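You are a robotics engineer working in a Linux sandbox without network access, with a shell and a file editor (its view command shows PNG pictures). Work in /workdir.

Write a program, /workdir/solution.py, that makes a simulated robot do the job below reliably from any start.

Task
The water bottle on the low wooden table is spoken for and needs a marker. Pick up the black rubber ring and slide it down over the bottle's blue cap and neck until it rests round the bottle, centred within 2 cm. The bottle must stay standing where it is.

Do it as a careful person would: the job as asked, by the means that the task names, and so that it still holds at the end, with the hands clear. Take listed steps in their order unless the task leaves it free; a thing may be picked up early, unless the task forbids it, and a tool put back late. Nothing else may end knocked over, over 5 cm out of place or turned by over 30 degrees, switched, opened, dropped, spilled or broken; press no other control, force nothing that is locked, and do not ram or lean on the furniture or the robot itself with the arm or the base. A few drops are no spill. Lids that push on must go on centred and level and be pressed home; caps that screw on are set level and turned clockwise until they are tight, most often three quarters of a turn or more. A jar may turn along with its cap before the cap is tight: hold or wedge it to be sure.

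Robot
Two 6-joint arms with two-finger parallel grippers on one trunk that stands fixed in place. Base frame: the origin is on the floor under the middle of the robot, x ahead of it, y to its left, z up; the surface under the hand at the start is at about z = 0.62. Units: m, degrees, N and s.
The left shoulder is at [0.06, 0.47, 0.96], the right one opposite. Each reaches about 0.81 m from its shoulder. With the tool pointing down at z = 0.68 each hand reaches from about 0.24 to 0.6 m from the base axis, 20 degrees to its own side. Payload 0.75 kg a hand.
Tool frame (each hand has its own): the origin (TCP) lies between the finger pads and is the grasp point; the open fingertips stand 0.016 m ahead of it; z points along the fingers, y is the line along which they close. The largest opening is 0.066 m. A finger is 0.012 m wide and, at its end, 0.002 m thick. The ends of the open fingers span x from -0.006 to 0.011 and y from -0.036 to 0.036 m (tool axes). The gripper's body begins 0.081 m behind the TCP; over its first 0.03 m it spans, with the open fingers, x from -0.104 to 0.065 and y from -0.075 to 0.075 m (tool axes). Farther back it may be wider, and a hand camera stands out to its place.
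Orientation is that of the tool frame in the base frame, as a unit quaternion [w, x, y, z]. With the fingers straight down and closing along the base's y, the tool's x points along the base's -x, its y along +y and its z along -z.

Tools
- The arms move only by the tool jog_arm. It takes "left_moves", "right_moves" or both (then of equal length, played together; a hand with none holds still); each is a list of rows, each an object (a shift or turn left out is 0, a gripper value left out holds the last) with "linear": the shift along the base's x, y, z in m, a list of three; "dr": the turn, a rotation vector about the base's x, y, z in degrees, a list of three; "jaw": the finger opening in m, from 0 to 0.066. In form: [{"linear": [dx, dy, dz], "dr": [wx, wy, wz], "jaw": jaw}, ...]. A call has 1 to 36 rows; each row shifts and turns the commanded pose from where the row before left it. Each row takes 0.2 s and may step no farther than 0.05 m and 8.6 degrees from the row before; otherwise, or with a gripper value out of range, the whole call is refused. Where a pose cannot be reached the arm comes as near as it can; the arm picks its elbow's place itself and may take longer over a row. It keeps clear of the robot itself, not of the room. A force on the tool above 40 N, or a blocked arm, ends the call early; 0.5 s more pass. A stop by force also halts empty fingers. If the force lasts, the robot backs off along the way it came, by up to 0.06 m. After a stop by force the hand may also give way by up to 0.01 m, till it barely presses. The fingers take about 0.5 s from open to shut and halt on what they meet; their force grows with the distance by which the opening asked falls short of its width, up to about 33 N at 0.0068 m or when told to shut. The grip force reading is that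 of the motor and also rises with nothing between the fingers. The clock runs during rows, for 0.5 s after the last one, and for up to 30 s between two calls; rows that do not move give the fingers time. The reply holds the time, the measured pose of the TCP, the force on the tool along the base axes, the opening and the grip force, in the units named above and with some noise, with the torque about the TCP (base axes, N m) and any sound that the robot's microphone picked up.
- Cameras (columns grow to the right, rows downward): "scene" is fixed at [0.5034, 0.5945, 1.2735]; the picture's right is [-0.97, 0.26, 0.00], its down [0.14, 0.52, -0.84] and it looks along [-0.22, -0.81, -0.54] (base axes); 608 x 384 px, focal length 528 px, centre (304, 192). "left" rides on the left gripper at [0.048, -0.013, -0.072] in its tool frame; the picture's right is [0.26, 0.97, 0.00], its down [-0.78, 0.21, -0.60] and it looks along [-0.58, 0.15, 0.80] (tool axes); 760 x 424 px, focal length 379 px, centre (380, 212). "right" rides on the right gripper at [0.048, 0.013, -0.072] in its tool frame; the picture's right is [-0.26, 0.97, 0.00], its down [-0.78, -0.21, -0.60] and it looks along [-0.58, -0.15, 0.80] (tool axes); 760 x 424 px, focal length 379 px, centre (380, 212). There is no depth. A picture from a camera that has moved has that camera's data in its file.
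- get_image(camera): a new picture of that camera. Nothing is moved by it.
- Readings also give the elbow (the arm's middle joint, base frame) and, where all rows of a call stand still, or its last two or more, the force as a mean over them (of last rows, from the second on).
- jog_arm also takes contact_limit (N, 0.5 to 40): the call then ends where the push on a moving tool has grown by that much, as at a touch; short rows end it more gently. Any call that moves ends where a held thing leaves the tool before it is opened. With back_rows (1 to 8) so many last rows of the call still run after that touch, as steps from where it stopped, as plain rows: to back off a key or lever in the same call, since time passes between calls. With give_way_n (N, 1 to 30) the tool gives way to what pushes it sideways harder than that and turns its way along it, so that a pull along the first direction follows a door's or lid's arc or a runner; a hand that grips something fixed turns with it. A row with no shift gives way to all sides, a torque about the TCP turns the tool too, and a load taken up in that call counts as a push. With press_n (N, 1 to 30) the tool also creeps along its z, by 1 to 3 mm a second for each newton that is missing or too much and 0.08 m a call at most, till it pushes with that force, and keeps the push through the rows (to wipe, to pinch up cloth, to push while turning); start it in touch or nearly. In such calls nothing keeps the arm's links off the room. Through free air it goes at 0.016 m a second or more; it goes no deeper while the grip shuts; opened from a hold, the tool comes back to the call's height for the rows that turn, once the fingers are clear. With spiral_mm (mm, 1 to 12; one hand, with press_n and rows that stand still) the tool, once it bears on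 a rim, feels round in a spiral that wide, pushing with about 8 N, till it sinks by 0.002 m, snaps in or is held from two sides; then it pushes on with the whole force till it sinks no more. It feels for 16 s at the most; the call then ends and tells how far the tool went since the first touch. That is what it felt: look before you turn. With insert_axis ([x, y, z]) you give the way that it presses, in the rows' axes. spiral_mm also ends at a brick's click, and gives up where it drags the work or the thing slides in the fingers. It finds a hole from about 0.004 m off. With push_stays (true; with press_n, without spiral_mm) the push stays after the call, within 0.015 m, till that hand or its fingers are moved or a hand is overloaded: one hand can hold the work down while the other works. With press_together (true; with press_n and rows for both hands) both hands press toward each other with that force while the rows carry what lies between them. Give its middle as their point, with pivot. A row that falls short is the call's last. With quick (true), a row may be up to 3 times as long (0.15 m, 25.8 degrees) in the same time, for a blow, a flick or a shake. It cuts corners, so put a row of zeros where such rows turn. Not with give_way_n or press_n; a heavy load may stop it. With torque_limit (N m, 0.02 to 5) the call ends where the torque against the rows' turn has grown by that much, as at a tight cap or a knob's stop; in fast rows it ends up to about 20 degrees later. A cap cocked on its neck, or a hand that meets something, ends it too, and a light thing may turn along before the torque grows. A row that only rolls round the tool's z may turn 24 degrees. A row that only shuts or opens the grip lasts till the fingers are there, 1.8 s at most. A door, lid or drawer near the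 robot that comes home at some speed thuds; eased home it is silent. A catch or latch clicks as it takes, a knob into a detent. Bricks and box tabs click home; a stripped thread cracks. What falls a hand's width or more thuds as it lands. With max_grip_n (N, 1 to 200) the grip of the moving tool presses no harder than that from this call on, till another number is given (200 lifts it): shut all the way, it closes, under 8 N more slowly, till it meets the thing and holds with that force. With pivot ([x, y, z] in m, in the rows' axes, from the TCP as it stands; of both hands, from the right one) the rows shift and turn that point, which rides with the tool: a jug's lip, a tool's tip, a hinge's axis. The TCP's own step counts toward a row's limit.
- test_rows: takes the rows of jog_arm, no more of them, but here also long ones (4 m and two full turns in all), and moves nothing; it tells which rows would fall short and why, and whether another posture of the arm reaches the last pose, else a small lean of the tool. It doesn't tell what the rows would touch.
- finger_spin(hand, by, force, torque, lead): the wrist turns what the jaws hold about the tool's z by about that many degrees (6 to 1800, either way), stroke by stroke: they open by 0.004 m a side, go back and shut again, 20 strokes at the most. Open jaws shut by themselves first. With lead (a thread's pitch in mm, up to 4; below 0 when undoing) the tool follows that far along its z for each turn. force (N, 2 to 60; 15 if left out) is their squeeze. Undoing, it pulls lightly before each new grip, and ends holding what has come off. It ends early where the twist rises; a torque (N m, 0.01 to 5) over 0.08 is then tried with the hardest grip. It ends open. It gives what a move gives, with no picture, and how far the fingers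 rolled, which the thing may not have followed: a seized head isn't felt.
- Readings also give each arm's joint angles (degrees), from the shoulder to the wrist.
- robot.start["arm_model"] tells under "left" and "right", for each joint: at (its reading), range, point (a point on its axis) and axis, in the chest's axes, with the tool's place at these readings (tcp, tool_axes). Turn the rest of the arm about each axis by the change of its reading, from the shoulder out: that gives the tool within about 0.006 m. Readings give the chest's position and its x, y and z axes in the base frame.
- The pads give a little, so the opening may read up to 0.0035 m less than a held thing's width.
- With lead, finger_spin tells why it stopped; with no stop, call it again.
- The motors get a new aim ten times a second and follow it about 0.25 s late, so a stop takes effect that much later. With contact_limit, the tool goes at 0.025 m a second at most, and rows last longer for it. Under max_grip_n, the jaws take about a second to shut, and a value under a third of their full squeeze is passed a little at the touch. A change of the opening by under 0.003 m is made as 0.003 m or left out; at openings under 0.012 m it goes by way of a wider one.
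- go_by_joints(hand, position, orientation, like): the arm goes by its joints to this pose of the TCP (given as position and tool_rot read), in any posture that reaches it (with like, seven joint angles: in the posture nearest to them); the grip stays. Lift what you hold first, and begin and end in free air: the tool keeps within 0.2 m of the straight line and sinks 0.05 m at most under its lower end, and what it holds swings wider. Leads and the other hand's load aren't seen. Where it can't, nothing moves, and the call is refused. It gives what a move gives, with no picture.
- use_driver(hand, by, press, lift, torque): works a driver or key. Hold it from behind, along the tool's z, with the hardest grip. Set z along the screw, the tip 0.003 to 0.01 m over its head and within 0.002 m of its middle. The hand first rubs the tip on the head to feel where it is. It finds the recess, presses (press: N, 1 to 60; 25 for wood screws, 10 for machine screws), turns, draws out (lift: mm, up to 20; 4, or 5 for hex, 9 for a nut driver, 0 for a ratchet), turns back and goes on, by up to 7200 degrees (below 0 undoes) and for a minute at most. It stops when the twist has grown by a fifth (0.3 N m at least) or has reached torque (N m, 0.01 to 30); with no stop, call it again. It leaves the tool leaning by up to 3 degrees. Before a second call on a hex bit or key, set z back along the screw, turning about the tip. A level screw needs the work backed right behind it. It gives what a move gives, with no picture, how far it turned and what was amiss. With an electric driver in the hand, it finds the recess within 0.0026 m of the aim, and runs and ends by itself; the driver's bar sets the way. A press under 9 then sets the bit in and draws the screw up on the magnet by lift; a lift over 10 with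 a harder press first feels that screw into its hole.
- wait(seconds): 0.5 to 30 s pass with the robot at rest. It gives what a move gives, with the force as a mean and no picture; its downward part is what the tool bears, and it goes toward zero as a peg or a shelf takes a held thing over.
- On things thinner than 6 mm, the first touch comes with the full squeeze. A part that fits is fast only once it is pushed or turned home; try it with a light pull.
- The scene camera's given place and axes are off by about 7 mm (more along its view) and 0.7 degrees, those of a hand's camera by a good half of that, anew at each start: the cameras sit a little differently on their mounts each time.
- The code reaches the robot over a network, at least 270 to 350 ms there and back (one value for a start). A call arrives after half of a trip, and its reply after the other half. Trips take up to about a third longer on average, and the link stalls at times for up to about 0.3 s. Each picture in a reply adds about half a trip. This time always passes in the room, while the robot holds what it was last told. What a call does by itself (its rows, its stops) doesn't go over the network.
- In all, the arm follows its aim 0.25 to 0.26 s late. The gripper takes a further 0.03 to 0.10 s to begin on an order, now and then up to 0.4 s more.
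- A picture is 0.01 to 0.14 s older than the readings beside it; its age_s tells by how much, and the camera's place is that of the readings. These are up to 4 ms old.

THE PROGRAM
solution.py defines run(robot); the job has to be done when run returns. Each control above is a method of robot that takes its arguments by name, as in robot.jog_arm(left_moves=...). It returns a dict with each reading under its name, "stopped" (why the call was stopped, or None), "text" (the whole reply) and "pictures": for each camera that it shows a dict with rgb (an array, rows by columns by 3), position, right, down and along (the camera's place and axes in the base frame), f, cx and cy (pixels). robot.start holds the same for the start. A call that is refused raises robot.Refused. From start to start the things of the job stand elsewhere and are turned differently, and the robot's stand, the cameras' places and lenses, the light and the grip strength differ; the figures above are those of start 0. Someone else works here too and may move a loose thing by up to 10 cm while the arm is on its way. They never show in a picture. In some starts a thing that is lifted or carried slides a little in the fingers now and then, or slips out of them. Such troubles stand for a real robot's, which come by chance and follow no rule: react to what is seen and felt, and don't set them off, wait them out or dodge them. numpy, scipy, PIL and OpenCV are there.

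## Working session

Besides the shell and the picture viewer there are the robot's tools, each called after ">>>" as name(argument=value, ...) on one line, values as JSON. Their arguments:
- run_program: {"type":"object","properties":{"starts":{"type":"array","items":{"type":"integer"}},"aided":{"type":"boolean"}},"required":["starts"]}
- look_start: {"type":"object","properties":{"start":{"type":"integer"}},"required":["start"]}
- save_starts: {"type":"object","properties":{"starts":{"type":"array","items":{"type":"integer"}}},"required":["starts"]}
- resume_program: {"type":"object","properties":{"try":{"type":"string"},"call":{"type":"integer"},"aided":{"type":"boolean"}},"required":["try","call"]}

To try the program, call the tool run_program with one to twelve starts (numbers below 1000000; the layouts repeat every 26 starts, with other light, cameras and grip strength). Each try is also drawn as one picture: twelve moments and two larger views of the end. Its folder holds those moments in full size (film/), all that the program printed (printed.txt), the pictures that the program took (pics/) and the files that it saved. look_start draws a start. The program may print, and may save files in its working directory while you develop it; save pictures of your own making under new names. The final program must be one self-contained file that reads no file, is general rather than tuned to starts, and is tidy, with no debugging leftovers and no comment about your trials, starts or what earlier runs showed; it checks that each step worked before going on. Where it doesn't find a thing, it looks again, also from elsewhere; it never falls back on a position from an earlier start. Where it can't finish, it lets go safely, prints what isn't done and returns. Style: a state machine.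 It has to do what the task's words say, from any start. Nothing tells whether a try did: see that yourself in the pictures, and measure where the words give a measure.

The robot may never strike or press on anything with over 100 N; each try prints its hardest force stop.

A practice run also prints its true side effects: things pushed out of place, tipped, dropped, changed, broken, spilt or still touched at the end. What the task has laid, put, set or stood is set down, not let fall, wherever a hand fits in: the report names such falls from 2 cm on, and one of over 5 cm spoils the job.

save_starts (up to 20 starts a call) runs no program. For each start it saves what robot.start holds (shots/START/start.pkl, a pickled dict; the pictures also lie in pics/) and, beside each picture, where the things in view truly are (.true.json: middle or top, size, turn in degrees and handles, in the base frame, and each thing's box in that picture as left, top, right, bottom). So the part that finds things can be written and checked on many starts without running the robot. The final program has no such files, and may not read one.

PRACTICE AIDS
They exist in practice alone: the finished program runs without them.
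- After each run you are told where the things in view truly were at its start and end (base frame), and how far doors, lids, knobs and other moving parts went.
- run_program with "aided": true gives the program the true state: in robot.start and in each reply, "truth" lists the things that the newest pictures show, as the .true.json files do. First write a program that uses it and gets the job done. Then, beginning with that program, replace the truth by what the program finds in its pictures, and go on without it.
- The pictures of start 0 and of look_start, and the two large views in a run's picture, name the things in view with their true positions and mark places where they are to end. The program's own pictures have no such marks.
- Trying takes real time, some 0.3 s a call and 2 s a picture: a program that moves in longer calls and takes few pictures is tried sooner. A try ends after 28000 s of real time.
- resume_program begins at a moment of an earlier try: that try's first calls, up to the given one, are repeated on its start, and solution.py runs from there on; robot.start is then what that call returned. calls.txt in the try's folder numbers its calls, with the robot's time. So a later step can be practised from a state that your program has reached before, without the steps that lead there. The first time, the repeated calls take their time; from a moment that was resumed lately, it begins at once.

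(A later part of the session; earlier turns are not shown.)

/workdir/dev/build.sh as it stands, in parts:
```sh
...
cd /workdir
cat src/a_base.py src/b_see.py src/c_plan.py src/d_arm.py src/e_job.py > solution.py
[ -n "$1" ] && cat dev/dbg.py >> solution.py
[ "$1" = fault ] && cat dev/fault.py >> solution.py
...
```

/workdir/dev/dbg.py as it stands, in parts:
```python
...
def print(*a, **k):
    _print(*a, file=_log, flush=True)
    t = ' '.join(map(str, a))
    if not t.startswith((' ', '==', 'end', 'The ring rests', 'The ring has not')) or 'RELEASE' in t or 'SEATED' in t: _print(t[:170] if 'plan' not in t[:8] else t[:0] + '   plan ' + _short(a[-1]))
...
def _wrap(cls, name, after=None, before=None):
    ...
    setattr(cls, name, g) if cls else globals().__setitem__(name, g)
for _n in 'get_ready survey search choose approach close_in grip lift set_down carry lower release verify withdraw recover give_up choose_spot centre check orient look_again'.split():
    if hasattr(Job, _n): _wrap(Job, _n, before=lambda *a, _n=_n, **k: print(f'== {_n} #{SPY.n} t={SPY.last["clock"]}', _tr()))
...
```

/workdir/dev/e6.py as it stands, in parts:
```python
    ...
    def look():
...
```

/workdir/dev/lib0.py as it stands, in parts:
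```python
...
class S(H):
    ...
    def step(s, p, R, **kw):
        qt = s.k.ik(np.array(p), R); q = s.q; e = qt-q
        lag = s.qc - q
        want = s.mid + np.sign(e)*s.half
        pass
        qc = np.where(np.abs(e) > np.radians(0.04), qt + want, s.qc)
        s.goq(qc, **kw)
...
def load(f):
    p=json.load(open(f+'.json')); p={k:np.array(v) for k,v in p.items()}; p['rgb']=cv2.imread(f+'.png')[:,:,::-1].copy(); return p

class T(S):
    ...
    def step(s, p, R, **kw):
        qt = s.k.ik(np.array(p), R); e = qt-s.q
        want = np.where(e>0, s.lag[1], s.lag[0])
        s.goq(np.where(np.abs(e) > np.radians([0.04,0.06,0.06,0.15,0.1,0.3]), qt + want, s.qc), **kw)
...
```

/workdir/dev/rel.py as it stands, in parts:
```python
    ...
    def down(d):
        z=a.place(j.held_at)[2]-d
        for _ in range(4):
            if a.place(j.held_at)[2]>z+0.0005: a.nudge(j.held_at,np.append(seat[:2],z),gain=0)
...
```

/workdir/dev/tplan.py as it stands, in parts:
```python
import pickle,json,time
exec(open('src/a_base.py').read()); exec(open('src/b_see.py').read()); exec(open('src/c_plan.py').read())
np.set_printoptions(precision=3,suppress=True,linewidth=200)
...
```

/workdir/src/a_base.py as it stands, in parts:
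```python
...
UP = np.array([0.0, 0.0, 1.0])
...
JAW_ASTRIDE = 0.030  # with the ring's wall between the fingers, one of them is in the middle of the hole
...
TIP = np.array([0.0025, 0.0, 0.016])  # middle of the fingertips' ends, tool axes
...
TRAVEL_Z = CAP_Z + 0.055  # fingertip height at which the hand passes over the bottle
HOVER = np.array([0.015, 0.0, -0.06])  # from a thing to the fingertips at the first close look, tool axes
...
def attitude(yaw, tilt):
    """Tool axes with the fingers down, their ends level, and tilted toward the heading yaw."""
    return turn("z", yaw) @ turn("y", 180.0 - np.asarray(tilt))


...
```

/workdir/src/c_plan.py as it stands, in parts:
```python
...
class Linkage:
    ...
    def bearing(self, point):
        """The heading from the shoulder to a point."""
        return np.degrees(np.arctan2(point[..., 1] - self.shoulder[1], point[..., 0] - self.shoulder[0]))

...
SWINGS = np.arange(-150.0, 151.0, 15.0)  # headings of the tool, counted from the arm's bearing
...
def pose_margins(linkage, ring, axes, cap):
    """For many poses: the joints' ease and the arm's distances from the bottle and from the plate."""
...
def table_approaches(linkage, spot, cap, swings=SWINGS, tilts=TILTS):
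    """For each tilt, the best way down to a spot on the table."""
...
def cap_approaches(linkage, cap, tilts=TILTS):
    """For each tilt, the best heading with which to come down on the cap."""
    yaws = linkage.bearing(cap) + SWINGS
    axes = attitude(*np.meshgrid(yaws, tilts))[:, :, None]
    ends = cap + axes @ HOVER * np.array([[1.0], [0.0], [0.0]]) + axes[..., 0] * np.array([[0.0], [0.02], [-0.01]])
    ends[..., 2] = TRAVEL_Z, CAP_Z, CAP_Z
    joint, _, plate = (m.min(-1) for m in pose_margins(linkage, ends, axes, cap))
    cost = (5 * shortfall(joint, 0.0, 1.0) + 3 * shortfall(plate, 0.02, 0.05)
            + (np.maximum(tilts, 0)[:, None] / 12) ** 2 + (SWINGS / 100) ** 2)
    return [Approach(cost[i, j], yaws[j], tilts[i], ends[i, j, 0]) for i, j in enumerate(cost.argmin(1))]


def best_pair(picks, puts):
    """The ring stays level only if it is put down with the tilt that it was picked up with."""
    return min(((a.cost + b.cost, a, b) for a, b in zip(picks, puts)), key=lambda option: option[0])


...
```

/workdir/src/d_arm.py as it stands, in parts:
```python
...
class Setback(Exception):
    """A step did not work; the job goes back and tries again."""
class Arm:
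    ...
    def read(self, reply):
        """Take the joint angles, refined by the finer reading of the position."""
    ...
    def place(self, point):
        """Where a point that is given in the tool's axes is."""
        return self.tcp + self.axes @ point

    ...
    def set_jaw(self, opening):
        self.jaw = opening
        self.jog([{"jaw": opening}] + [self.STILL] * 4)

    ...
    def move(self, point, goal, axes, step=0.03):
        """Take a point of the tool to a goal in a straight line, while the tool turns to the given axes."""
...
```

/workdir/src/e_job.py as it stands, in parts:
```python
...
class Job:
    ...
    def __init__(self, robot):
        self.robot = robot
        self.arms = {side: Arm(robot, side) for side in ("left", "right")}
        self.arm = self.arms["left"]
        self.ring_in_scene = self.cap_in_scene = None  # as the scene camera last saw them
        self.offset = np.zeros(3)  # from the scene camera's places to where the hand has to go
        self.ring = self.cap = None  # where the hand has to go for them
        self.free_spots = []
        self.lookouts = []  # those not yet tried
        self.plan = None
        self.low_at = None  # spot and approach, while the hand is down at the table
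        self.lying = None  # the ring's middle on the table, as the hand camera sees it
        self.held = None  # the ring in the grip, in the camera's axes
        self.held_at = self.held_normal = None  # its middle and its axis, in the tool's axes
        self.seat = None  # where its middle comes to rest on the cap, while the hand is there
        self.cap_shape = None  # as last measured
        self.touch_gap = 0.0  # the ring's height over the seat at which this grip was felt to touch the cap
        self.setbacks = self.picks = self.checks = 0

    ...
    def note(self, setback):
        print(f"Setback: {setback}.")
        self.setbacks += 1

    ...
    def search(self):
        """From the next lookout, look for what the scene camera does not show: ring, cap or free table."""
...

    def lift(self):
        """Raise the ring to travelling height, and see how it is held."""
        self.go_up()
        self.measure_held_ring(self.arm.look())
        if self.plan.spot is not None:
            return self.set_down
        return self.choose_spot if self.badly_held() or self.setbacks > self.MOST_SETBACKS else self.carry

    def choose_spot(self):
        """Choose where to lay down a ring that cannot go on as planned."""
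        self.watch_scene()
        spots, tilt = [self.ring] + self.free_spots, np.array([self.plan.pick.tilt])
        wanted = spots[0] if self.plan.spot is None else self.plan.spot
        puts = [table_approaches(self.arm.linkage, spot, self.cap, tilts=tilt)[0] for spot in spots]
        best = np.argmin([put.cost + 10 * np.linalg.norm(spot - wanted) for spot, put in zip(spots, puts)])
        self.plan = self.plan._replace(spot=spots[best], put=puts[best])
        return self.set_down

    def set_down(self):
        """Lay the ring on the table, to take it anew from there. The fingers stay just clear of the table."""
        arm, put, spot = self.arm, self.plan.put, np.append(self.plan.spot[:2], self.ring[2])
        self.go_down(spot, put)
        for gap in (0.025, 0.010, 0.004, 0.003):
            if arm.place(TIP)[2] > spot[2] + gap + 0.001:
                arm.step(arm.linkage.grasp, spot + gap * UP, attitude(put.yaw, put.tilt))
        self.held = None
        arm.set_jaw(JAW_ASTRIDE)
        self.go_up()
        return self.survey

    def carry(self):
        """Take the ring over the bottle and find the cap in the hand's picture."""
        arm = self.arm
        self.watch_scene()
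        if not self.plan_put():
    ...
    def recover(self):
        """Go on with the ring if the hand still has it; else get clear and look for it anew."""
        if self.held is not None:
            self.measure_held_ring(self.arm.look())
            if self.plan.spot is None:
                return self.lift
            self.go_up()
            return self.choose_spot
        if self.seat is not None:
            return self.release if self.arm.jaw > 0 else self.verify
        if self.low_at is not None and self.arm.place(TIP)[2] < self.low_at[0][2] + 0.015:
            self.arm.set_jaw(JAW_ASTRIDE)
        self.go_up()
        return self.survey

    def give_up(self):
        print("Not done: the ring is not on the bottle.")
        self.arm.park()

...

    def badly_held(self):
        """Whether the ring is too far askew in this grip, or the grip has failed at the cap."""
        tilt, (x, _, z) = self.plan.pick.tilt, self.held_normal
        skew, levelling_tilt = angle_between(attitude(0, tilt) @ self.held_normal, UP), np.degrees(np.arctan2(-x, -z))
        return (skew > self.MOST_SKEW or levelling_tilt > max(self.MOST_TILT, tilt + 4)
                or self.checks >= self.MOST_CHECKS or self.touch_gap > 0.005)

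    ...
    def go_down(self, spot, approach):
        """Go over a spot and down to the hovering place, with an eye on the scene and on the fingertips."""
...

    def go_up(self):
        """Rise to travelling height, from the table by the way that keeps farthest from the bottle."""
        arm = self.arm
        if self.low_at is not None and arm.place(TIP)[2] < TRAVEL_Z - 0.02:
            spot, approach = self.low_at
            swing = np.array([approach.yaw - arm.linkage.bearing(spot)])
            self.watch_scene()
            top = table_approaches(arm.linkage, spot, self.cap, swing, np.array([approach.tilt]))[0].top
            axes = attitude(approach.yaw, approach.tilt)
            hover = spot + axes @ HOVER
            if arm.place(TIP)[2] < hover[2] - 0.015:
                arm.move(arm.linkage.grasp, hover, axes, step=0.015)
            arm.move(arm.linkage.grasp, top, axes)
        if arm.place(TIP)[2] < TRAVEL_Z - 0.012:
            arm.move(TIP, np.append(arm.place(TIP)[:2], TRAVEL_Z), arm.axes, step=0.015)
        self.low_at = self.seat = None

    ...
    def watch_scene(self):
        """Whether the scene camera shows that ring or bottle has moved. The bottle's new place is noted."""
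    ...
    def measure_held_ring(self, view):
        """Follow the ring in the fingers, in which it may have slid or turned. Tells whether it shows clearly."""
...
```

```bash
cd /workdir && python3 - <<'EOF'
from PIL import Image
import glob
fs=['runs/142_start3015/pics/%s_right.png'%n for n in ('028','030','035')]
ims=[Image.open(f).crop((300,40,560,260)).resize((520,440),Image.LANCZOS) for f in fs]
W=Image.new('RGB',(520*3,440))
for i,m in enumerate(ims): W.paste(m.point(lambda v:int(255*(v/255)**0.6)),(520*i,0))
W.save('dev/m.png')
EOF
sed -n '/== close_in/,/== grip/p' runs/142_start3015/log.txt | grep -v "^      sag" | sed -e 's/\[ */[/g; s/  */ /g; s/ bot\[.*//; s/load \[[^]]*\]//' | cut -c1-170 | tail -12; grep tips runs/142_start3015/log.txt | cut -c1-120
cat > dev/gs.py <<'EOF'
import sys,re,glob,numpy as np
np.set_printoptions(precision=1,suppress=True,linewidth=200)
R=[]
for r in sys.argv[1:]:
  for f in sorted(glob.glob(f'runs/{r}_*/log.txt')):
    T=open(f).read(); parts=T.split('== grip')
    for k,part in enumerate(parts[1:]):
        pl=re.findall(r"side='(\w+)', pick=Approach\(cost=[^,]*, yaw=[^,]*, tilt=np.float64\(([^)]*)",parts[k])
        if not pl: continue
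        side,tilt=pl[-1]; s=1 if side=='left' else -1
        part=re.split('== (release|survey|set_down)',part)[0]
        j=re.findall(r'jaw \(0.0,\) (\S+) (\S+)',part)
        ops=[float(x) for x in re.findall(r' op (\d+\.\d)\b',part) if float(x)<10]
        tl=re.search(r'== (?:carry) .*? t(\d+) ',part); pr=re.search(r'protr (\S+)',part)
        t=[float(x) for x in re.findall(r' t=(\d+\.\d)',part)]
        if j and ops: R.append((float(tilt),f"{f.split('/')[1]} {side[0]} tilt {tilt} op0 {float(j[-1][0])*1000:.1f} F {j[-1][1]} ops {ops[:3]} end {ops[-1]} skew {tl and tl[1]} protr {pr and pr[1]} T {t[-1]-t[0]:.0f} {'LOST' if 'not in the fingers' in part else ''}"))
print('\n'.join(r for _,r in sorted(R)))
EOF
python3 dev/gs.py 12? 13? 142
```

```text
 mv #16 r n1 to [562.49 -136.88 632.18] err [0.6 -0.22 -1.16] dq [-0.04 0.23 -0.21 -0.29 -0.02 0.2 ]  F [10.7, 10.9, -15.8] e0.35 op 30.0
 ring #17 [14.97 -21.16 111.96] base [569.87 -118.46 622.14] n [0.06 -0.08] q 0.97 ring[0.569, -0.138, 0.623] t0
 step [4.74 0.23 -5.26]
 mv #18 r n1 to [565.8 -137.35 628.11] err [0.69 -0.1 1.18] dq [-0.09 -0.17 0.23 -0.6 -0.35 0.2 ]  F [-12.8, -10.1, 10.1] e0.32 op 30.0
 ring #19 [16.19 -18.46 106.85] base [569.69 -118.8 621.98] n [0.05 0.02] q 0.96 ring[0.569, -0.138, 0.623] t0
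 step [2.78 0.87 -3. ]
 mv #20 r n1 to [567.21 -136.93 625.02] err [-0.1 0.1 -0.07] dq [-0.01 0. -0.01 0.2 -0.03 -0.1 ]  F [-14.0, -10.0, 11.3] e0.31 op 30.0
 ring #21 [15.98 -16.34 104.78] base [569.79 -118.98 621.82] n [-0.04 -0.06] q 0.95 ring[0.569, -0.138, 0.623] t0
 step [1.83 0.41 -0.56]
 mv #22 r n1 to [568.15 -137.67 624.95] err [-0.27 -0.91 0.51] dq [0.01 -0.17 0.33 -0.9 -0.01 1. ]  F [-11.8, -7.8, 11.8] e0.31 op 30.0
 ring #23 [16.68 -16.92 103.7 ] base [569.72 -118.92 621.85] n [0.05 0.01] q 0.94 ring[0.569, -0.138, 0.623] t0
== grip #23 t=38.5 ring[0.569, -0.138, 0.623] t0
   tips #0 [  2.52 -19.27  93.6 ] base [411.26 228.9  972.33] n [-0.72 -0.64] q 1.00  ring[0.569, -0.138, 0.623] t0 bot[
   tips #0 [  2.14 -12.   106.78] base [ 320.02 -159.44 1019.84] n [-0.22 -0.97] q 1.00  ring[0.569, -0.138, 0.623] t0 b
122_start2012 r tilt -37.5 op0 4.3 F 11.6 ops [4.3, 4.3, 4.3] end 4.7 skew 1 protr None T 196 
142_start2131 r tilt -35.0 op0 5.5 F 7.1 ops [5.5, 5.5, 5.5] end 5.5 skew 1 protr 0.4 T 99 
142_start2105 r tilt -32.5 op0 5.5 F 8.6 ops [5.5, 5.3, 5.3] end 5.1 skew 6 protr 0.7 T 156 
133_start2027 r tilt -30.0 op0 5.5 F 7.0 ops [5.7, 5.7] end 5.7 skew 2 protr None T 12 
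137_start2099 r tilt -30.0 op0 5.5 F 7.2 ops [5.5, 5.5, 5.5] end 5.5 skew 1 protr 1.8 T 95 
133_start2030 l tilt -27.5 op0 5.3 F 6.2 ops [5.3, 5.3, 5.3] end 5.3 skew 2 protr 1.7 T 94 
139_start3015 l tilt -25.0 op0 5.5 F 6.9 ops [5.5, 5.5, 5.5] end 5.1 skew 179 protr 1.5 T 77 
123_start2023 r tilt -22.5 op0 5.7 F 6.5 ops [5.7, 5.7, 5.7] end 5.7 skew 2 protr 0.9 T 109 
133_start2032 l tilt -22.5 op0 5.1 F 6.0 ops [5.1, 5.1, 5.1] end 5.3 skew 3 protr 0.4 T 46 
135_start2084 l tilt -22.5 op0 5.1 F 6.3 ops [4.9, 4.9, 4.9] end 4.7 skew 1 protr 0.8 T 63 
133_start2034 l tilt -10.0 op0 6.1 F 7.8 ops [6.1, 6.1, 6.1] end 6.1 skew 0 protr 1.6 T 75 
137_start2086 l tilt -10.0 op0 6.3 F 6.8 ops [6.3, 6.3, 6.3] end 6.3 skew 3 protr 2.4 T 46 
135_start2092 l tilt -7.5 op0 5.9 F 16.3 ops [5.9, 5.9, 6.2] end 5.9 skew 1 protr 2.2 T 50 
123_start2025 l tilt -5.0 op0 6.4 F 10.5 ops [6.4, 6.2, 6.2] end 6.2 skew 1 protr 1.9 T 44 
133_start2027 l tilt -5.0 op0 6.1 F 21.3 ops [6.1, 6.1, 6.1] end 6.1 skew 1 protr 1.9 T 45 
122_start2014 l tilt -2.5 op0 6.2 F 17.7 ops [6.2, 6.2, 6.2] end 6.2 skew 1 protr None T 928 
123_start2014 l tilt -2.5 op0 6.2 F 7.9 ops [6.2, 6.2, 6.2] end 6.2 skew 1 protr 2.1 T 43 
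133_start2014 l tilt -2.5 op0 6.6 F 4.2 ops [6.6, 6.6, 6.6] end 6.6 skew 1 protr 2.2 T 90 
133_start2031 l tilt -2.5 op0 6.5 F 7.3 ops [6.5, 6.5, 6.5] end 6.5 skew 1 protr 2.1 T 80 
122_start2015 r tilt 0.0 op0 6.2 F 11.9 ops [6.2, 6.2, 6.2] end 6.2 skew 1 protr None T 63 
122_start2019 r tilt 0.0 op0 6.2 F 17.8 ops [6.2, 6.2] end 6.2 skew None protr None T 6 
123_start2019 r tilt 0.0 op0 5.9 F 26.3 ops [5.9, 5.9] end 5.9 skew None protr None T 5 
123_start2026 l tilt 0.0 op0 6.2 F 17.7 ops [6.2, 6.2, 6.2] end 6.2 skew 0 protr 2.1 T 58 
135_start2093 r tilt 0.0 op0 6.2 F 17.8 ops [6.1, 6.1, 6.1] end 6.1 skew 0 protr 2.9 T 202 
122_start2017 l tilt 2.5 op0 5.9 F 22.3 ops [5.9, 6.2, 6.2] end 6.2 skew 3 protr None T 55 
133_start2033 r tilt 2.5 op0 6.6 F 5.2 ops [6.6, 6.6] end 6.6 skew None protr None T 4 
133_start2036 l tilt 2.5 op0 6.5 F 11.8 ops [6.5, 6.5, 6.5] end 6.5 skew 1 protr 1.0 T 89 
133_start2033 l tilt 5.0 op0 6.6 F 4.5 ops [6.8, 6.8, 6.8] end 6.8 skew 1 protr 1.9 T 64 
133_start2036 r tilt 5.0 op0 6.3 F 5.9 ops [6.3, 6.3] end 6.3 skew None protr None T 4 
133_start2037 l tilt 5.0 op0 6.6 F 10.1 ops [6.2, 6.2, 6.2] end 6.2 skew 4 protr 1.4 T 41 
122_start2013 l tilt 7.5 op0 6.2 F 12.6 ops [6.2, 6.1, 5.5] end 5.1 skew 3 protr None T 115 
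122_start2018 l tilt 7.5 op0 6.1 F 10.8 ops [6.1, 6.1, 6.1] end 5.9 skew 0 protr None T 145 
122_start2018 r tilt 7.5 op0 6.1 F 22.7 ops [6.1, 6.1] end 6.1 skew None protr None T 6 
123_start2013 l tilt 7.5 op0 6.4 F 13.4 ops [6.4, 6.4, 6.2] end 6.2 skew 1 protr 1.0 T 70 
133_start2038 r tilt 7.5 op0 6.8 F 4.6 ops [6.8, 6.8] end 6.8 skew None protr None T 4 
135_start2091 l tilt 7.5 op0 6.5 F 10.5 ops [6.5, 6.5, 6.5] end 6.5 skew 0 protr 2.4 T 98 
135_start2094 l tilt 7.5 op0 6.1 F 22.0 ops [6.1, 6.1, 6.1] end 6.1 skew 0 protr 2.3 T 183 
139_start3021 r tilt 7.5 op0 6.2 F 14.3 ops [6.2, 6.2] end 6.2 skew None protr None T 4 
122_start2005 l tilt 10.0 op0 6.4 F 11.7 ops [6.4, 6.4, 6.4] end 6.4 skew 0 protr None T 96 
123_start2022 l tilt 10.0 op0 6.0 F 27.3 ops [6.0, 6.0, 6.0] end 6.0 skew 2 protr 2.1 T 43 
133_start2035 l tilt 10.0 op0 6.4 F 8.6 ops [6.4, 6.4, 6.4] end 6.4 skew 1 protr 1.8 T 62 
133_start2039 l tilt 10.0 op0 6.4 F 14.6 ops [6.4, 6.4, 6.2] end 6.1 skew 0 protr 1.0 T 87 
135_start3010 l tilt 10.0 op0 6.5 F 12.0 ops [6.5, 6.5, 6.5] end 6.5 skew 2 protr 1.3 T 120 
136_start3010 l tilt 10.0 op0 6.5 F 8.4 ops [6.5, 6.5, 6.5] end 6.5 skew 2 protr 1.8 T 92 
137_start3010 l tilt 10.0 op0 6.0 F 23.6 ops [6.0, 6.0, 6.0] end 6.0 skew 2 protr 1.5 T 46 
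123_start2017 l tilt 12.5 op0 6.2 F 12.2 ops [6.2, 6.2, 6.2] end 6.2 skew 1 protr 1.9 T 66 
123_start2026 r tilt 12.5 op0 6.0 F 18.1 ops [6.0, 6.0] end 6.0 skew None protr None T 4 
135_start2098 l tilt 12.5 op0 6.6 F 7.7 ops [6.2, 6.2, 6.2] end 6.2 skew 1 protr 2.1 T 58 
122_start2016 l tilt 15.0 op0 5.0 F 10.1 ops [4.4, 4.4, 4.4] end 4.4 skew 9 protr None T 52 
122_start2020 l tilt 15.0 op0 6.3 F 17.4 ops [6.3, 6.3, 6.3] end 5.9 skew 3 protr None T 80 
133_start2027 r tilt 15.0 op0 6.3 F 7.0 ops [6.3, 6.3] end 6.3 skew None protr None T 4 
133_start2038 l tilt 17.5 op0 6.0 F 7.5 ops [6.0, 6.0, 6.0] end 5.8 skew 3 protr 0.5 T 133 
139_start3017 l tilt 17.5 op0 6.1 F 7.5 ops [6.1, 6.1, 6.1] end 4.3 skew 1 protr -0.1 T 222 
122_start2005 r tilt 20.0 op0 5.8 F 9.7 ops [5.6, 5.6] end 5.6 skew None protr None T 5 
122_start2019 l tilt 20.0 op0 4.7 F 10.6 ops [4.7, 4.7, 4.7] end 4.7 skew 4 protr None T 62 
123_start2019 l tilt 20.0 op0 5.9 F 7.1 ops [5.9, 5.9, 5.9] end 5.9 skew 3 protr 1.9 T 102 
133_start2031 r tilt 20.0 op0 5.5 F 7.1 ops [5.7, 5.7] end 5.7 skew None protr None T 4 
139_start3017 r tilt 20.0 op0 5.4 F 7.3 ops [5.3, 5.3] end 5.3 skew None protr None T 4 
122_start2002 l tilt 22.5 op0 5.3 F 10.5 ops [5.3, 5.3, 5.3] end 5.1 skew 3 protr None T 308 
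123_start2024 l tilt 22.5 op0 5.9 F 7.9 ops [6.0, 6.0, 6.0] end 5.9 skew 3 protr 2.4 T 72 
123_start2029 l tilt 22.5 op0 4.9 F 7.0 ops [4.9, 5.3, 5.3] end 4.9 skew 4 protr 1.2 T 72 
135_start2099 r tilt 22.5 op0 6.0 F 7.4 ops [6.0, 6.0, 6.0] end 5.8 skew 1 protr 0.9 T 452 
136_start2099 r tilt 22.5 op0 6.2 F 7.3 ops [6.2, 6.2, 6.2] end 6.0 skew 2 protr 1.9 T 122 
139_start3016 l tilt 22.5 op0 5.8 F 4.3 ops [5.8, 5.8, 5.8] end 5.8 skew 2 protr 1.7 T 46 
139_start3021 l tilt 22.5 op0 5.5 F 5.6 ops [5.5, 5.5, 5.5] end 5.3 skew 1 protr 0.8 T 115 
122_start2017 r tilt 25.0 op0 5.5 F 11.6 ops [5.5, 5.5] end 5.5 skew None protr None T 6 
122_start2021 r tilt 25.0 op0 5.3 F 11.2 ops [5.3, 5.3, 5.3] end 5.3 skew 2 protr None T 73 
123_start2017 r tilt 25.0 op0 5.5 F 6.6 ops [5.9, 5.9] end 5.9 skew None protr None T 4 
123_start2028 l tilt 25.0 op0 5.9 F 6.3 ops [5.9, 5.9, 5.9] end 5.9 skew 3 protr 1.9 T 116 
142_start2107 l tilt 27.5 op0 5.5 F 3.6 ops [5.5, 5.5, 5.5] end 5.5 skew 2 protr 2.0 T 127 
139_start3015 r tilt 30.0 op0 5.3 F 8.0 ops [4.9, 5.3, 5.3] end 4.6 skew 12 protr None T 153 
142_start3015 r tilt 30.0 op0 5.1 F 6.8 ops [4.9, 4.6] end 4.6 skew 11 protr None T 18 LOST
```

View /workdir/dev/m.png

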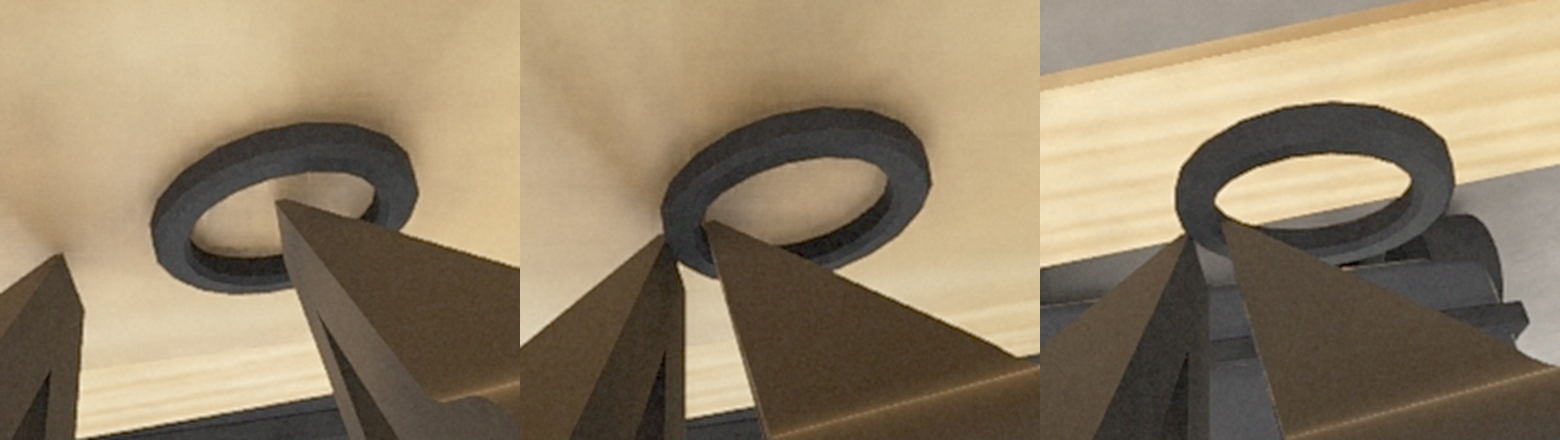

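```bash
cd /workdir && cat > dev/bs.py <<'EOF'
import sys,re,glob,pickle,numpy as np
np.set_printoptions(precision=1,suppress=True,linewidth=200,sign=' ')
R=[]
for r in sys.argv[1:]:
  for f in sorted(glob.glob(f'runs/{r}_*/log.txt')):
    T=open(f).read(); m=re.findall(r'SEATED skew (\d+) \[([^]]*)\]',T); st=sorted(glob.glob(f[:-7]+'state_*.pkl'))
    if not m or not st: continue
    d=pickle.load(open(st[-1],'rb')); j=re.findall(r'JOLT \[([^]]*)\] miss \[([^]]*)\]',T)
    if not j: continue
    A=lambda s:np.array(s.split(),float)
    s=np.array([1,d['_link']['outward'],1])
    cq=re.findall(r'   cap #.* q (\S+)',T); CQ=re.findall(r'   CAP #.*base \[([^]]*)\].* q (\S+)',T); rl=re.findall(r'protr (\S+) op (\S+)',T)[-1]
    R.append((int(m[-1][0]),f"{f.split('/')[1][:3]}_{f.split('/')[1][9:]} {d['_arm']['side'][0]} tilt {d['plan'][2][2]:5.1f} bend {d['_arm']['q'][2]:3.0f} skew {m[-1][0]:>2} off {A(m[-1][1])*s} jolt {A(j[-1][0])*s} miss {A(j[-1][1])*s} capq {cq[-1]} {CQ[-1][1]} d12 {A(CQ[-1][0])-A(CQ[-2][0])} {rl}"))
print('\n'.join(r for _,r in sorted(R)))
EOF
python3 dev/bs.py 12? 13? 142
```

```text
133_2034 l tilt -10.0 bend  69 skew  0 off [-0.4  0.1 -0.6] jolt [ 0.  -0.1 -0. ] miss [-0.4 -0.1 -3.3] capq 0.00 0.53 d12 [ 0.3 -0.1  0.1] ('1.6', '0.0061')
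135_2092 l tilt  -7.5 bend  88 skew  0 off [-0.7 -0.1  0. ] jolt [-0.  -0.1 -0. ] miss [ 0.   0.2 -3. ] capq 0.00 0.48 d12 [-0.2 -0.1  0.2] ('2.2', '0.0059')
135_2099 r tilt  22.5 bend  36 skew  0 off [-0.1 -0.2 -0.2] jolt [ 0.   0.   0.1] miss [ 0.2 -0.2 -3.5] capq 0.25 0.51 d12 [-0.2 -0.2  0.1] ('0.9', '0.0058')
135_3010 l tilt  10.0 bend  52 skew  0 off [ 0.1 -0.2 -0.5] jolt [ 0.9 -0.   0.6] miss [-0.  -0.1 -2.3] capq 0.14 0.52 d12 [-0.2 -0.1  0.2] ('1.3', '0.0065')
133_2027 l tilt  -5.0 bend  86 skew  1 off [-0.2 -0.6  0.1] jolt [ 0.  0.  0.] miss [-0.3 -0.2 -1.9] capq 0.00 0.53 d12 [ 0.3  0.3  0.9] ('1.9', '0.0061')
133_2033 l tilt   5.0 bend  55 skew  1 off [-0.3 -0.2 -0.2] jolt [ 0.7  0.1 -0. ] miss [ 0.  -0.1 -2.5] capq 0.00 0.51 d12 [ 0.2 -0.4 -0.2] ('1.9', '0.0068')
133_2037 l tilt   5.0 bend  78 skew  1 off [ 0.2 -0.6 -0.4] jolt [ 0.  0.  0.] miss [ 0.2 -0.  -1.7] capq 0.00 0.50 d12 [ 0.2 -0.3  0.2] ('1.4', '0.0062')
133_2039 l tilt  10.0 bend 110 skew  1 off [-0.2 -0.6 -0. ] jolt [ 0.  0.  0.] miss [ 0.1 -0.1 -1.7] capq 0.13 0.57 d12 [ 0.3 -0.1  0.3] ('1.0', '0.0061')
135_2091 l tilt   7.5 bend 104 skew  1 off [ 0.6 -0.6  0.4] jolt [-0.   0.  -0.1] miss [ 0.4 -0.2 -3.8] capq 0.15 0.58 d12 [ 0.1 -0.  -0. ] ('2.4', '0.0065')
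135_2094 l tilt   7.5 bend  44 skew  1 off [-0.4 -0.4  0.3] jolt [-0.3 -0.3 -0. ] miss [-0.1 -0.  -4. ] capq 0.21 0.54 d12 [ 0.1 -0.  -0.1] ('2.3', '0.0061')
135_2098 l tilt  12.5 bend  50 skew  1 off [-0.1  0.7  0. ] jolt [ 0.  0.  0.] miss [ 0.1  0.3 -4.1] capq 0.17 0.40 d12 [ 0.7 -0.  -0.5] ('2.1', '0.0062')
136_2099 r tilt  22.5 bend  33 skew  1 off [-0.   0.  -0.6] jolt [ 0. -0.  0.] miss [ 0.1 -0.1 -2. ] capq 0.20 0.57 d12 [ 0.1 -0.   0.1] ('1.9', '0.006')
142_2107 l tilt  27.5 bend  59 skew  1 off [-0.8  0.4 -0.5] jolt [ 0.  0.  0.] miss [-0.3  0.2 -2.5] capq 0.30 0.48 d12 [ 0.4  0.3 -0. ] ('2.0', '0.0055')
133_2030 l tilt -27.5 bend  47 skew  2 off [ 0.1  0.2 -1.3] jolt [ 0. -0.  0.] miss [-0.3  0.2 -2.2] capq 0.00 0.31 d12 [-0.2 -0.6 -0.5] ('1.7', '0.0053')
133_2031 l tilt  -2.5 bend  47 skew  2 off [-0.3  0.2 -0.7] jolt [-0.1  0.4  0. ] miss [ 0.1  0.1 -3.2] capq 0.00 0.44 d12 [ 0.1 -0.3  0.2] ('2.1', '0.0065')
133_2032 l tilt -22.5 bend  75 skew  2 off [ 0.4 -0.1 -0.1] jolt [ 0.  0.  0.] miss [ 0.   0.2 -2.4] capq 0.00 0.33 d12 [ 0.1  0.2  0.8] ('0.4', '0.0053')
137_2099 r tilt -30.0 bend  44 skew  2 off [-0.4  0.3 -1.7] jolt [-0.1 -1.2 -1.5] miss [-0.2 -0.1 -2.8] capq 0.00 0.34 d12 [-0.4  0.2  0.2] ('1.8', '0.0055')
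142_2105 r tilt -32.5 bend  45 skew  2 off [ 0.4  0.5 -0.6] jolt [ 1.1  0.7 -0.7] miss [ 0.1  0.4 -2.9] capq 0.00 0.30 d12 [-0.3 -0.3 -0.4] ('0.7', '0.0051')
142_2131 r tilt -35.0 bend  44 skew  2 off [-0.3 -0.2 -0.6] jolt [ 0. -0.  0.] miss [-0.4  0.1 -1.8] capq 0.00 0.33 d12 [-0.2  0.2  0.4] ('0.4', '0.0055')
133_2014 l tilt  -2.5 bend  92 skew  3 off [ 0.6 -0.8  0.1] jolt [ 0.1  0.2  0. ] miss [ 0.4 -0.1 -2.5] capq 0.00 0.49 d12 [ 0.4 -0.1 -0. ] ('2.2', '0.0066')
133_2036 l tilt   2.5 bend 115 skew  3 off [-0.1 -0.8 -0.4] jolt [ 0.  0.  0.] miss [ 0.3  0.  -1.8] capq 0.00 0.55 d12 [ 0.   0.1 -0.5] ('1.0', '0.0065')
133_2038 l tilt  17.5 bend  58 skew  3 off [ 0.4 -0.   0.6] jolt [-0. -0. -0.] miss [ 0.3  0.1 -2.8] capq 0.26 0.57 d12 [ 0.1 -0.3 -0.1] ('0.5', '0.0058')
135_2093 r tilt   0.0 bend  45 skew  3 off [-1.1 -0.2 -0.3] jolt [-0.3 -0.1  0. ] miss [ 0.2  0.1 -4.2] capq 0.00 0.52 d12 [ 0.5  0.2 -0.4] ('2.9', '0.0061')
139_3017 l tilt  17.5 bend  51 skew  3 off [ 0.4 -0.2 -0.1] jolt [ 0.  0.  0.] miss [ 0.1 -0.2 -3.5] capq 0.27 0.58 d12 [ 0.1  0.4  0.3] ('-0.1', '0.0043')
137_3010 l tilt  10.0 bend  52 skew  4 off [ 0.5 -1.  -0.4] jolt [ 0.8 -0.   0.1] miss [ 0.1 -0.3 -3.1] capq 0.14 0.55 d12 [ 0.   0.   0.3] ('1.5', '0.006')
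133_2035 l tilt  10.0 bend 106 skew  6 off [-0.8 -0.4  0.1] jolt [ 0.  0.  0.] miss [-0.4 -0.1 -2.7] capq 0.12 0.47 d12 [ 0.5  0.5  0.6] ('1.8', '0.0064')
139_3015 l tilt -25.0 bend  66 skew  6 off [-0.4  0.5  0.5] jolt [ 0.   0.3  0. ] miss [-0.1  0.3 -3.3] capq 0.00 0.33 d12 [ 0.1  0.1  0.8] ('1.5', '0.0051')
135_2084 l tilt -22.5 bend  80 skew  7 off [-0.8 -1.1 -0.4] jolt [-0.1  0.1  0. ] miss [ 0.3  0.1 -3.3] capq 0.00 0.30 d12 [-0.2  0.3 -0.4] ('0.8', '0.0047')
139_3016 l tilt  22.5 bend  39 skew 13 off [ 1.3 -0.6  1. ] jolt [ 0.  0.  0.] miss [ 0.3  0.1 -2.9] capq 0.32 0.57 d12 [ 0.2  0.1 -0. ] ('1.7', '0.0058')
136_3010 l tilt  10.0 bend  51 skew 14 off [-1.8 -0.4  0.4] jolt [ 0.5  0.   0.1] miss [-0.5 -0.1 -4.1] capq 0.20 0.53 d12 [ 0.2  0.2  0.4] ('1.8', '0.0065')
139_3021 l tilt  22.5 bend  80 skew 27 off [ 2.7  2.3  2.9] jolt [-0.3  0.6  0. ] miss [-0.2  0.2 -2.3] capq 0.29 0.55 d12 [ 0.1  0.5  0.4] ('0.8', '0.0053')
137_2086 l tilt -10.0 bend  68 skew 28 off [-3.8  1.4  2.2] jolt [ 0.  -0.1  0. ] miss [-0.   0.1 -3. ] capq 0.00 0.48 d12 [ 0.6  0.3  0.3] ('2.4', '0.0063')
```

```bash
cd /workdir && mkdir -p dev/src_ctx13 && cp src/*.py dev/src_ctx13/ && cat dev/tedge.py && python3 dev/tedge.py > dev/plans_before.txt; cat dev/plans_before.txt | cut -c1-200
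```

```text
import pickle, sys, json, glob, numpy as np
exec(''.join(open(f'/workdir/src/{n}.py').read() for n in 'a_base b_see c_plan d_arm e_job'.split()))
np.set_printoptions(precision=3, suppress=True, linewidth=200)
def truth(n):
    T={}
    for k in range(n,1100,26):
        for f in glob.glob(f'/workdir/shots/{k}/pics/*.true.json'):
            for t in json.load(open(f))['things']: T[t['name']]=np.array(t['centre'])
    return T
def one(n):
    st=pickle.load(open(f'/workdir/shots/{n}/start.pkl','rb')); T=truth(n)
    ring=T['rubber sealing ring'].copy(); ring[2]=RING_Z; cap=T['water bottle'].copy(); cap[2]=CAP_Z
    L={s:Linkage(st,s) for s in ('left','right')}
    v=View(st['pictures']['scene']); top,seen=table_map(v)
    wood=seen&(top[...,0]>1.3*top[...,2])&(top[...,0]>120)
    lab,_=ndimage.label(ndimage.binary_opening(wood,iterations=4)); w=lab==np.bincount(lab[lab>0]).argmax()
    fr=w.sum(1)/np.maximum(seen.sum(1),30); xs=MAP[:,0,0][fr>0.3]
    spots=find_free_spots(v,ring); out=f'{n} table x {xs.min():.2f}..{xs.max():.2f} ring {ring[:2]} cap {cap[:2]}'
    for k in range(3):
        p=make_plan(L,ring,cap,spots)
        if p is None: out+=' None'; break
        out+=f' | {p.side[0]} c{p.cost:.1f} t{p.pick.tilt:.0f} top {p.pick.top[:2]} m {100*(p.pick.top[0]-xs.min()):.0f}'
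        if p.spot is None: break
        out+=f' spot {p.spot[:2]} m {100*(p.put.top[0]-xs.min()):.0f}'; ring=p.spot
    return out
from multiprocessing import Pool
with Pool(6) as p: print('\n'.join(p.map(one,range(26))))
0 table x 0.17..0.71 ring [0.362 0.   ] cap [0.513 0.015] | l c5.7 t22 top [0.329 0.017] m 16
1 table x 0.34..0.78 ring [ 0.355 -0.058] cap [0.524 0.057] | l c6.0 t22 top [ 0.329 -0.032] m -1
2 table x 0.12..0.78 ring [0.339 0.007] cap [ 0.361 -0.1  ] | l c4.6 t-30 top [0.347 0.022] m 23
3 table x 0.23..0.70 ring [ 0.256 -0.238] cap [0.446 0.127] | r c6.9 t20 top [ 0.276 -0.266] m 5 spot [ 0.309 -0.012] m 8 | l c0.3 t5 top [0.295 0.003] m 7
4 table x 0.12..0.57 ring [0.312 0.096] cap [0.281 0.175] | l c0.0 t-20 top [0.311 0.09 ] m 19
5 table x 0.17..0.62 ring [ 0.381 -0.137] cap [0.462 0.117] | r c5.1 t2 top [ 0.369 -0.15 ] m 20 spot [ 0.309 -0.012] m 13 | l c0.3 t5 top [0.295 0.003] m 12
6 table x 0.18..0.63 ring [0.474 0.153] cap [0.397 0.176] | l c0.0 t-12 top [0.472 0.152] m 30
7 table x 0.24..0.68 ring [0.418 0.02 ] cap [0.319 0.191] | l c1.7 t15 top [0.39  0.031] m 15
8 table x 0.13..0.59 ring [ 0.347 -0.076] cap [0.273 0.249] | r c5.7 t-2 top [ 0.34  -0.086] m 21 spot [ 0.288 -0.012] m 15 | l c0.7 t-8 top [ 0.282 -0.015] m 15
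9 table x 0.27..0.58 ring [0.35  0.002] cap [0.4   0.184] | l c0.4 t8 top [0.333 0.018] m 7
10 table x 0.13..0.65 ring [ 0.446 -0.115] cap [0.498 0.064] | r c7.0 t10 top [ 0.427 -0.132] m 30 spot [ 0.351 -0.012] m 22 | l c1.8 t12 top [0.331 0.007] m 21
11 table x 0.19..0.63 ring [0.346 0.005] cap [0.42 0.41] | l c0.4 t5 top [0.328 0.015] m 14
12 table x 0.13..0.71 ring [0.4   0.089] cap [0.324 0.18 ] | l c0.0 t-5 top [0.391 0.092] m 26
13 table x 0.31..0.78 ring [ 0.466 -0.159] cap [ 0.332 -0.001] | r c0.1 t2 top [ 0.452 -0.17 ] m 15
14 table x 0.16..0.62 ring [ 0.307 -0.035] cap [0.496 0.101] | l c1.7 t10 top [ 0.296 -0.012] m 13
15 table x 0.14..0.59 ring [ 0.495 -0.051] cap [0.393 0.293] | r c5.3 t25 top [ 0.461 -0.07 ] m 32 spot [0.33 0.03] m 19 | l c0.0 t0 top [0.322 0.043] m 19
16 table x 0.16..0.61 ring [ 0.408 -0.172] cap [0.457 0.088] | r c5.2 t8 top [ 0.391 -0.187] m 23 spot [0.309 0.009] m 14 | l c0.1 t2 top [0.294 0.018] m 13
17 table x 0.18..0.63 ring [ 0.402 -0.145] cap [0.505 0.045] | r c8.2 t5 top [ 0.387 -0.159] m 21 spot [ 0.351 -0.033] m 17 | l c3.3 t18 top [ 0.328 -0.01 ] m 15
18 table x 0.16..0.63 ring [0.384 0.006] cap [0.557 0.182] | l c1.1 t12 top [0.363 0.024] m 20
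19 table x 0.12..0.56 ring [ 0.439 -0.006] cap [0.343 0.124] | r c6.5 t-32 top [ 0.436 -0.025] m 32
20 table x 0.25..0.69 ring [0.288 0.015] cap [0.499 0.095] | l c0.9 t8 top [0.295 0.037] m 5
21 table x 0.31..0.78 ring [ 0.388 -0.031] cap [ 0.448 -0.099] | r c2.2 t-22 top [ 0.379 -0.03 ] m 7
22 table x 0.12..0.57 ring [0.38  0.047] cap [0.474 0.005] | l c3.1 t-22 top [0.371 0.046] m 25
23 table x 0.14..0.65 ring [0.365 0.075] cap [0.303 0.319] | l c0.0 t-2 top [0.357 0.085] m 22
24 table x 0.19..0.48 ring [ 0.36  -0.075] cap [0.411 0.364] | r c5.3 t12 top [ 0.35  -0.101] m 16 spot [0.309 0.009] m 10 | l c0.0 t2 top [0.301 0.024] m 11
25 table x 0.12..0.78 ring [ 0.569 -0.138] cap [0.301 0.151] | r c6.7 t25 top [ 0.532 -0.15 ] m 41 spot [ 0.33  -0.012] m 21 | l c0.8 t8 top [0.314 0.004] m 19
```

```bash
cd /workdir && python3 - <<'EOF'
p='src/c_plan.py'
s=open(p).read()
s=s.replace('''            + (np.maximum(tilts, 0)[:, None] / 12) ** 2 + (SWINGS / 100) ** 2)
''','''            + (np.maximum(tilts, 0)[:, None] / 12) ** 2 + (tilts[:, None] / 26) ** 8 + (SWINGS / 100) ** 2)
''')
s=s.replace('''    """For each tilt, the best heading with which to come down on the cap."""
''','''    """For each tilt, the best heading with which to come down on the cap. Tilted fingers hold the wall less well."""
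''')
s=s.replace('''def best_pair(picks, puts):
''','''def has_low_way(linkage, ring, pick, spot, put, cap):
    """Whether the hand can go straight from hovering over the ring to hovering over a spot."""
    axes = attitude(np.linspace(pick.yaw, put.yaw, 20), pick.tilt)
    joint, bottle, plate = pose_margins(linkage, np.linspace(ring, spot, 20) + axes @ HOVER, axes, cap)
    return joint.min() > min(joint[0], 0) - 0.05 and bottle.min() > min(bottle[0], 0.04) - 0.002 and plate.min() > 0.015


def best_pair(picks, puts):
''')
open(p,'w').write(s)

p='src/e_job.py'
s=open(p).read()
old=s[s.index("    def lift(self):"):s.index("    def choose_spot")]
new='''    def lift(self):
        """Raise the ring in two stages. If it slides in the grip, it is laid down and taken anew."""
        for rise in (self.go_to_hover, self.go_up):
            rise()
            self.measure_held_ring(self.arm.look())
            if self.plan.spot is not None:
                return self.set_down
            if self.badly_held(min(4 + 2 * self.picks, self.MOST_SKEW)):
                self.note("the ring has slid in the fingers")
                return self.choose_spot
        return self.carry

'''
s=s.replace(old,new)
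old=s[s.index('        """Lay the ring on the table, to take it anew'):s.index("        self.held = None\n        arm.set_jaw(JAW_ASTRIDE)")]
new='''        """Lay the ring on the table, to take it anew from there. The fingers stay just clear of the table."""
        arm, put, spot = self.arm, self.plan.put, np.append(self.plan.spot[:2], self.ring[2])
        axes = attitude(put.yaw, put.tilt)
        if self.watch_scene():
            raise Setback("the bottle has moved")
        if self.low_at is not None and has_low_way(arm.linkage, *self.low_at, spot, put, self.cap):
            arm.move(arm.linkage.grasp, spot + axes @ HOVER, axes, step=0.02)
            self.low_at = spot, put
        else:
            self.go_up()
            self.go_down(spot, put)
        for gap in (0.025, 0.010, 0.004, 0.003):
            if arm.place(TIP)[2] > spot[2] + gap + 0.001:
                arm.step(arm.linkage.grasp, spot + gap * UP, axes)
'''
s=s.replace(old,new)
s=s.replace('''            if self.plan.spot is None:
                return self.lift
            self.go_up()
            return self.choose_spot
''','''            return self.retreat
''')
s=s.replace('''    def give_up(self):
''','''    def retreat(self):
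        """Rise with the ring, then try the cap again or lay the ring down."""
        self.go_up()
        self.measure_held_ring(self.arm.look())
        if self.plan.spot is not None or self.badly_held(self.MOST_SKEW) or self.setbacks > self.MOST_SETBACKS:
            return self.choose_spot
        return self.carry

    def give_up(self):
''')
s=s.replace("    def badly_held(self):","    def badly_held(self, most_skew):").replace("return (skew > self.MOST_SKEW or","return (skew > most_skew or")
old=s[s.index("    def go_up(self):"):s.index("        if arm.place(TIP)[2] < TRAVEL_Z - 0.012")]
new='''    def go_to_hover(self):
        """Rise from the table to the hovering place."""
        spot, approach = self.low_at
        axes = attitude(approach.yaw, approach.tilt)
        hover = spot + axes @ HOVER
        if self.arm.place(TIP)[2] < hover[2] - 0.015:
            self.arm.move(self.arm.linkage.grasp, hover, axes, step=0.015)

    def go_up(self):
        """Rise to travelling height, from the table by the way that keeps farthest from the bottle."""
        arm = self.arm
        if self.low_at is not None and arm.place(TIP)[2] < TRAVEL_Z - 0.02:
            spot, approach = self.low_at
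            swing = np.array([approach.yaw - arm.linkage.bearing(spot)])
            self.watch_scene()
            top = table_approaches(arm.linkage, spot, self.cap, swing, np.array([approach.tilt]))[0].top
            self.go_to_hover()
            arm.move(arm.linkage.grasp, top, attitude(approach.yaw, approach.tilt))
'''
s=s.replace(old,new)
open(p,'w').write(s)
s=open('dev/dbg.py').read().replace("orient look_again'","orient look_again retreat'")
s=s.replace("import pickle\n","_wrap(None, 'has_low_way', lambda r, *a: print('   LOWWAY', r))\nimport pickle\n",1)
open('dev/dbg.py','w').write(s)
s=open('dev/tedge.py').read().replace("; ring=p.spot","+f' low {has_low_way(L[p.side],ring,p.pick,p.spot,p.put,cap)} dyaw {p.put.yaw-p.pick.yaw:.0f}'; ring=p.spot")
open('dev/tedge.py','w').write(s)
EOF
awk 'length>120' src/*.py; python3 dev/tedge.py | sed -E 's/ top \[[^]]*\]//g; s/table x //' | cut -c1-200
```

```text
0 0.17..0.71 ring [0.362 0.   ] cap [0.513 0.015] | l c6.0 t22 m 16
1 0.34..0.78 ring [ 0.355 -0.058] cap [0.524 0.057] | l c6.3 t22 m -1
2 0.12..0.78 ring [0.339 0.007] cap [ 0.361 -0.1  ] | l c6.0 t-25 m 22
3 0.23..0.70 ring [ 0.256 -0.238] cap [0.446 0.127] | r c6.9 t20 m 5 spot [ 0.309 -0.012] m 8 low True dyaw -33 | l c0.3 t5 m 7
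4 0.12..0.57 ring [0.312 0.096] cap [0.281 0.175] | l c0.1 t-20 m 19
5 0.17..0.62 ring [ 0.381 -0.137] cap [0.462 0.117] | r c5.1 t2 m 20 spot [ 0.309 -0.012] m 13 low True dyaw 15 | l c0.3 t5 m 12
6 0.18..0.63 ring [0.474 0.153] cap [0.397 0.176] | l c0.0 t-12 m 30
7 0.24..0.68 ring [0.418 0.02 ] cap [0.319 0.191] | l c1.7 t12 m 15
8 0.13..0.59 ring [ 0.347 -0.076] cap [0.273 0.249] | r c5.7 t-2 m 21 spot [ 0.288 -0.012] m 15 low True dyaw -20 | l c0.7 t-8 m 15
9 0.27..0.58 ring [0.35  0.002] cap [0.4   0.184] | l c0.4 t8 m 7
10 0.13..0.65 ring [ 0.446 -0.115] cap [0.498 0.064] | r c7.0 t10 m 30 spot [ 0.351 -0.012] m 22 low True dyaw 45 | l c1.8 t12 m 21
11 0.19..0.63 ring [0.346 0.005] cap [0.42 0.41] | l c0.4 t5 m 14
12 0.13..0.71 ring [0.4   0.089] cap [0.324 0.18 ] | l c0.0 t-5 m 26
13 0.31..0.78 ring [ 0.466 -0.159] cap [ 0.332 -0.001] | r c0.1 t2 m 15
14 0.16..0.62 ring [ 0.307 -0.035] cap [0.496 0.101] | l c1.7 t10 m 13
15 0.14..0.59 ring [ 0.495 -0.051] cap [0.393 0.293] | r c5.3 t25 m 32 spot [0.33 0.03] m 19 low True dyaw 63 | l c0.0 t0 m 19
16 0.16..0.61 ring [ 0.408 -0.172] cap [0.457 0.088] | r c5.2 t8 m 23 spot [0.309 0.009] m 14 low True dyaw 22 | l c0.1 t2 m 13
17 0.18..0.63 ring [ 0.402 -0.145] cap [0.505 0.045] | r c8.3 t5 m 21 spot [ 0.351 -0.033] m 17 low True dyaw 43 | l c3.3 t18 m 15
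18 0.16..0.63 ring [0.384 0.006] cap [0.557 0.182] | l c1.1 t12 m 20
19 0.12..0.56 ring [ 0.439 -0.006] cap [0.343 0.124] | r c8.1 t25 m 29
20 0.25..0.69 ring [0.288 0.015] cap [0.499 0.095] | l c0.9 t8 m 5
21 0.31..0.78 ring [ 0.388 -0.031] cap [ 0.448 -0.099] | r c2.4 t-20 m 7
22 0.12..0.57 ring [0.38  0.047] cap [0.474 0.005] | l c3.4 t-22 m 25
23 0.14..0.65 ring [0.365 0.075] cap [0.303 0.319] | l c0.0 t-2 m 22
24 0.19..0.48 ring [ 0.36  -0.075] cap [0.411 0.364] | r c5.3 t12 m 16 spot [0.309 0.009] m 10 low True dyaw -5 | l c0.0 t2 m 11
25 0.12..0.78 ring [ 0.569 -0.138] cap [0.301 0.151] | r c6.7 t25 m 41 spot [ 0.33  -0.012] m 21 low False dyaw 71 | l c0.8 t8 m 19
```

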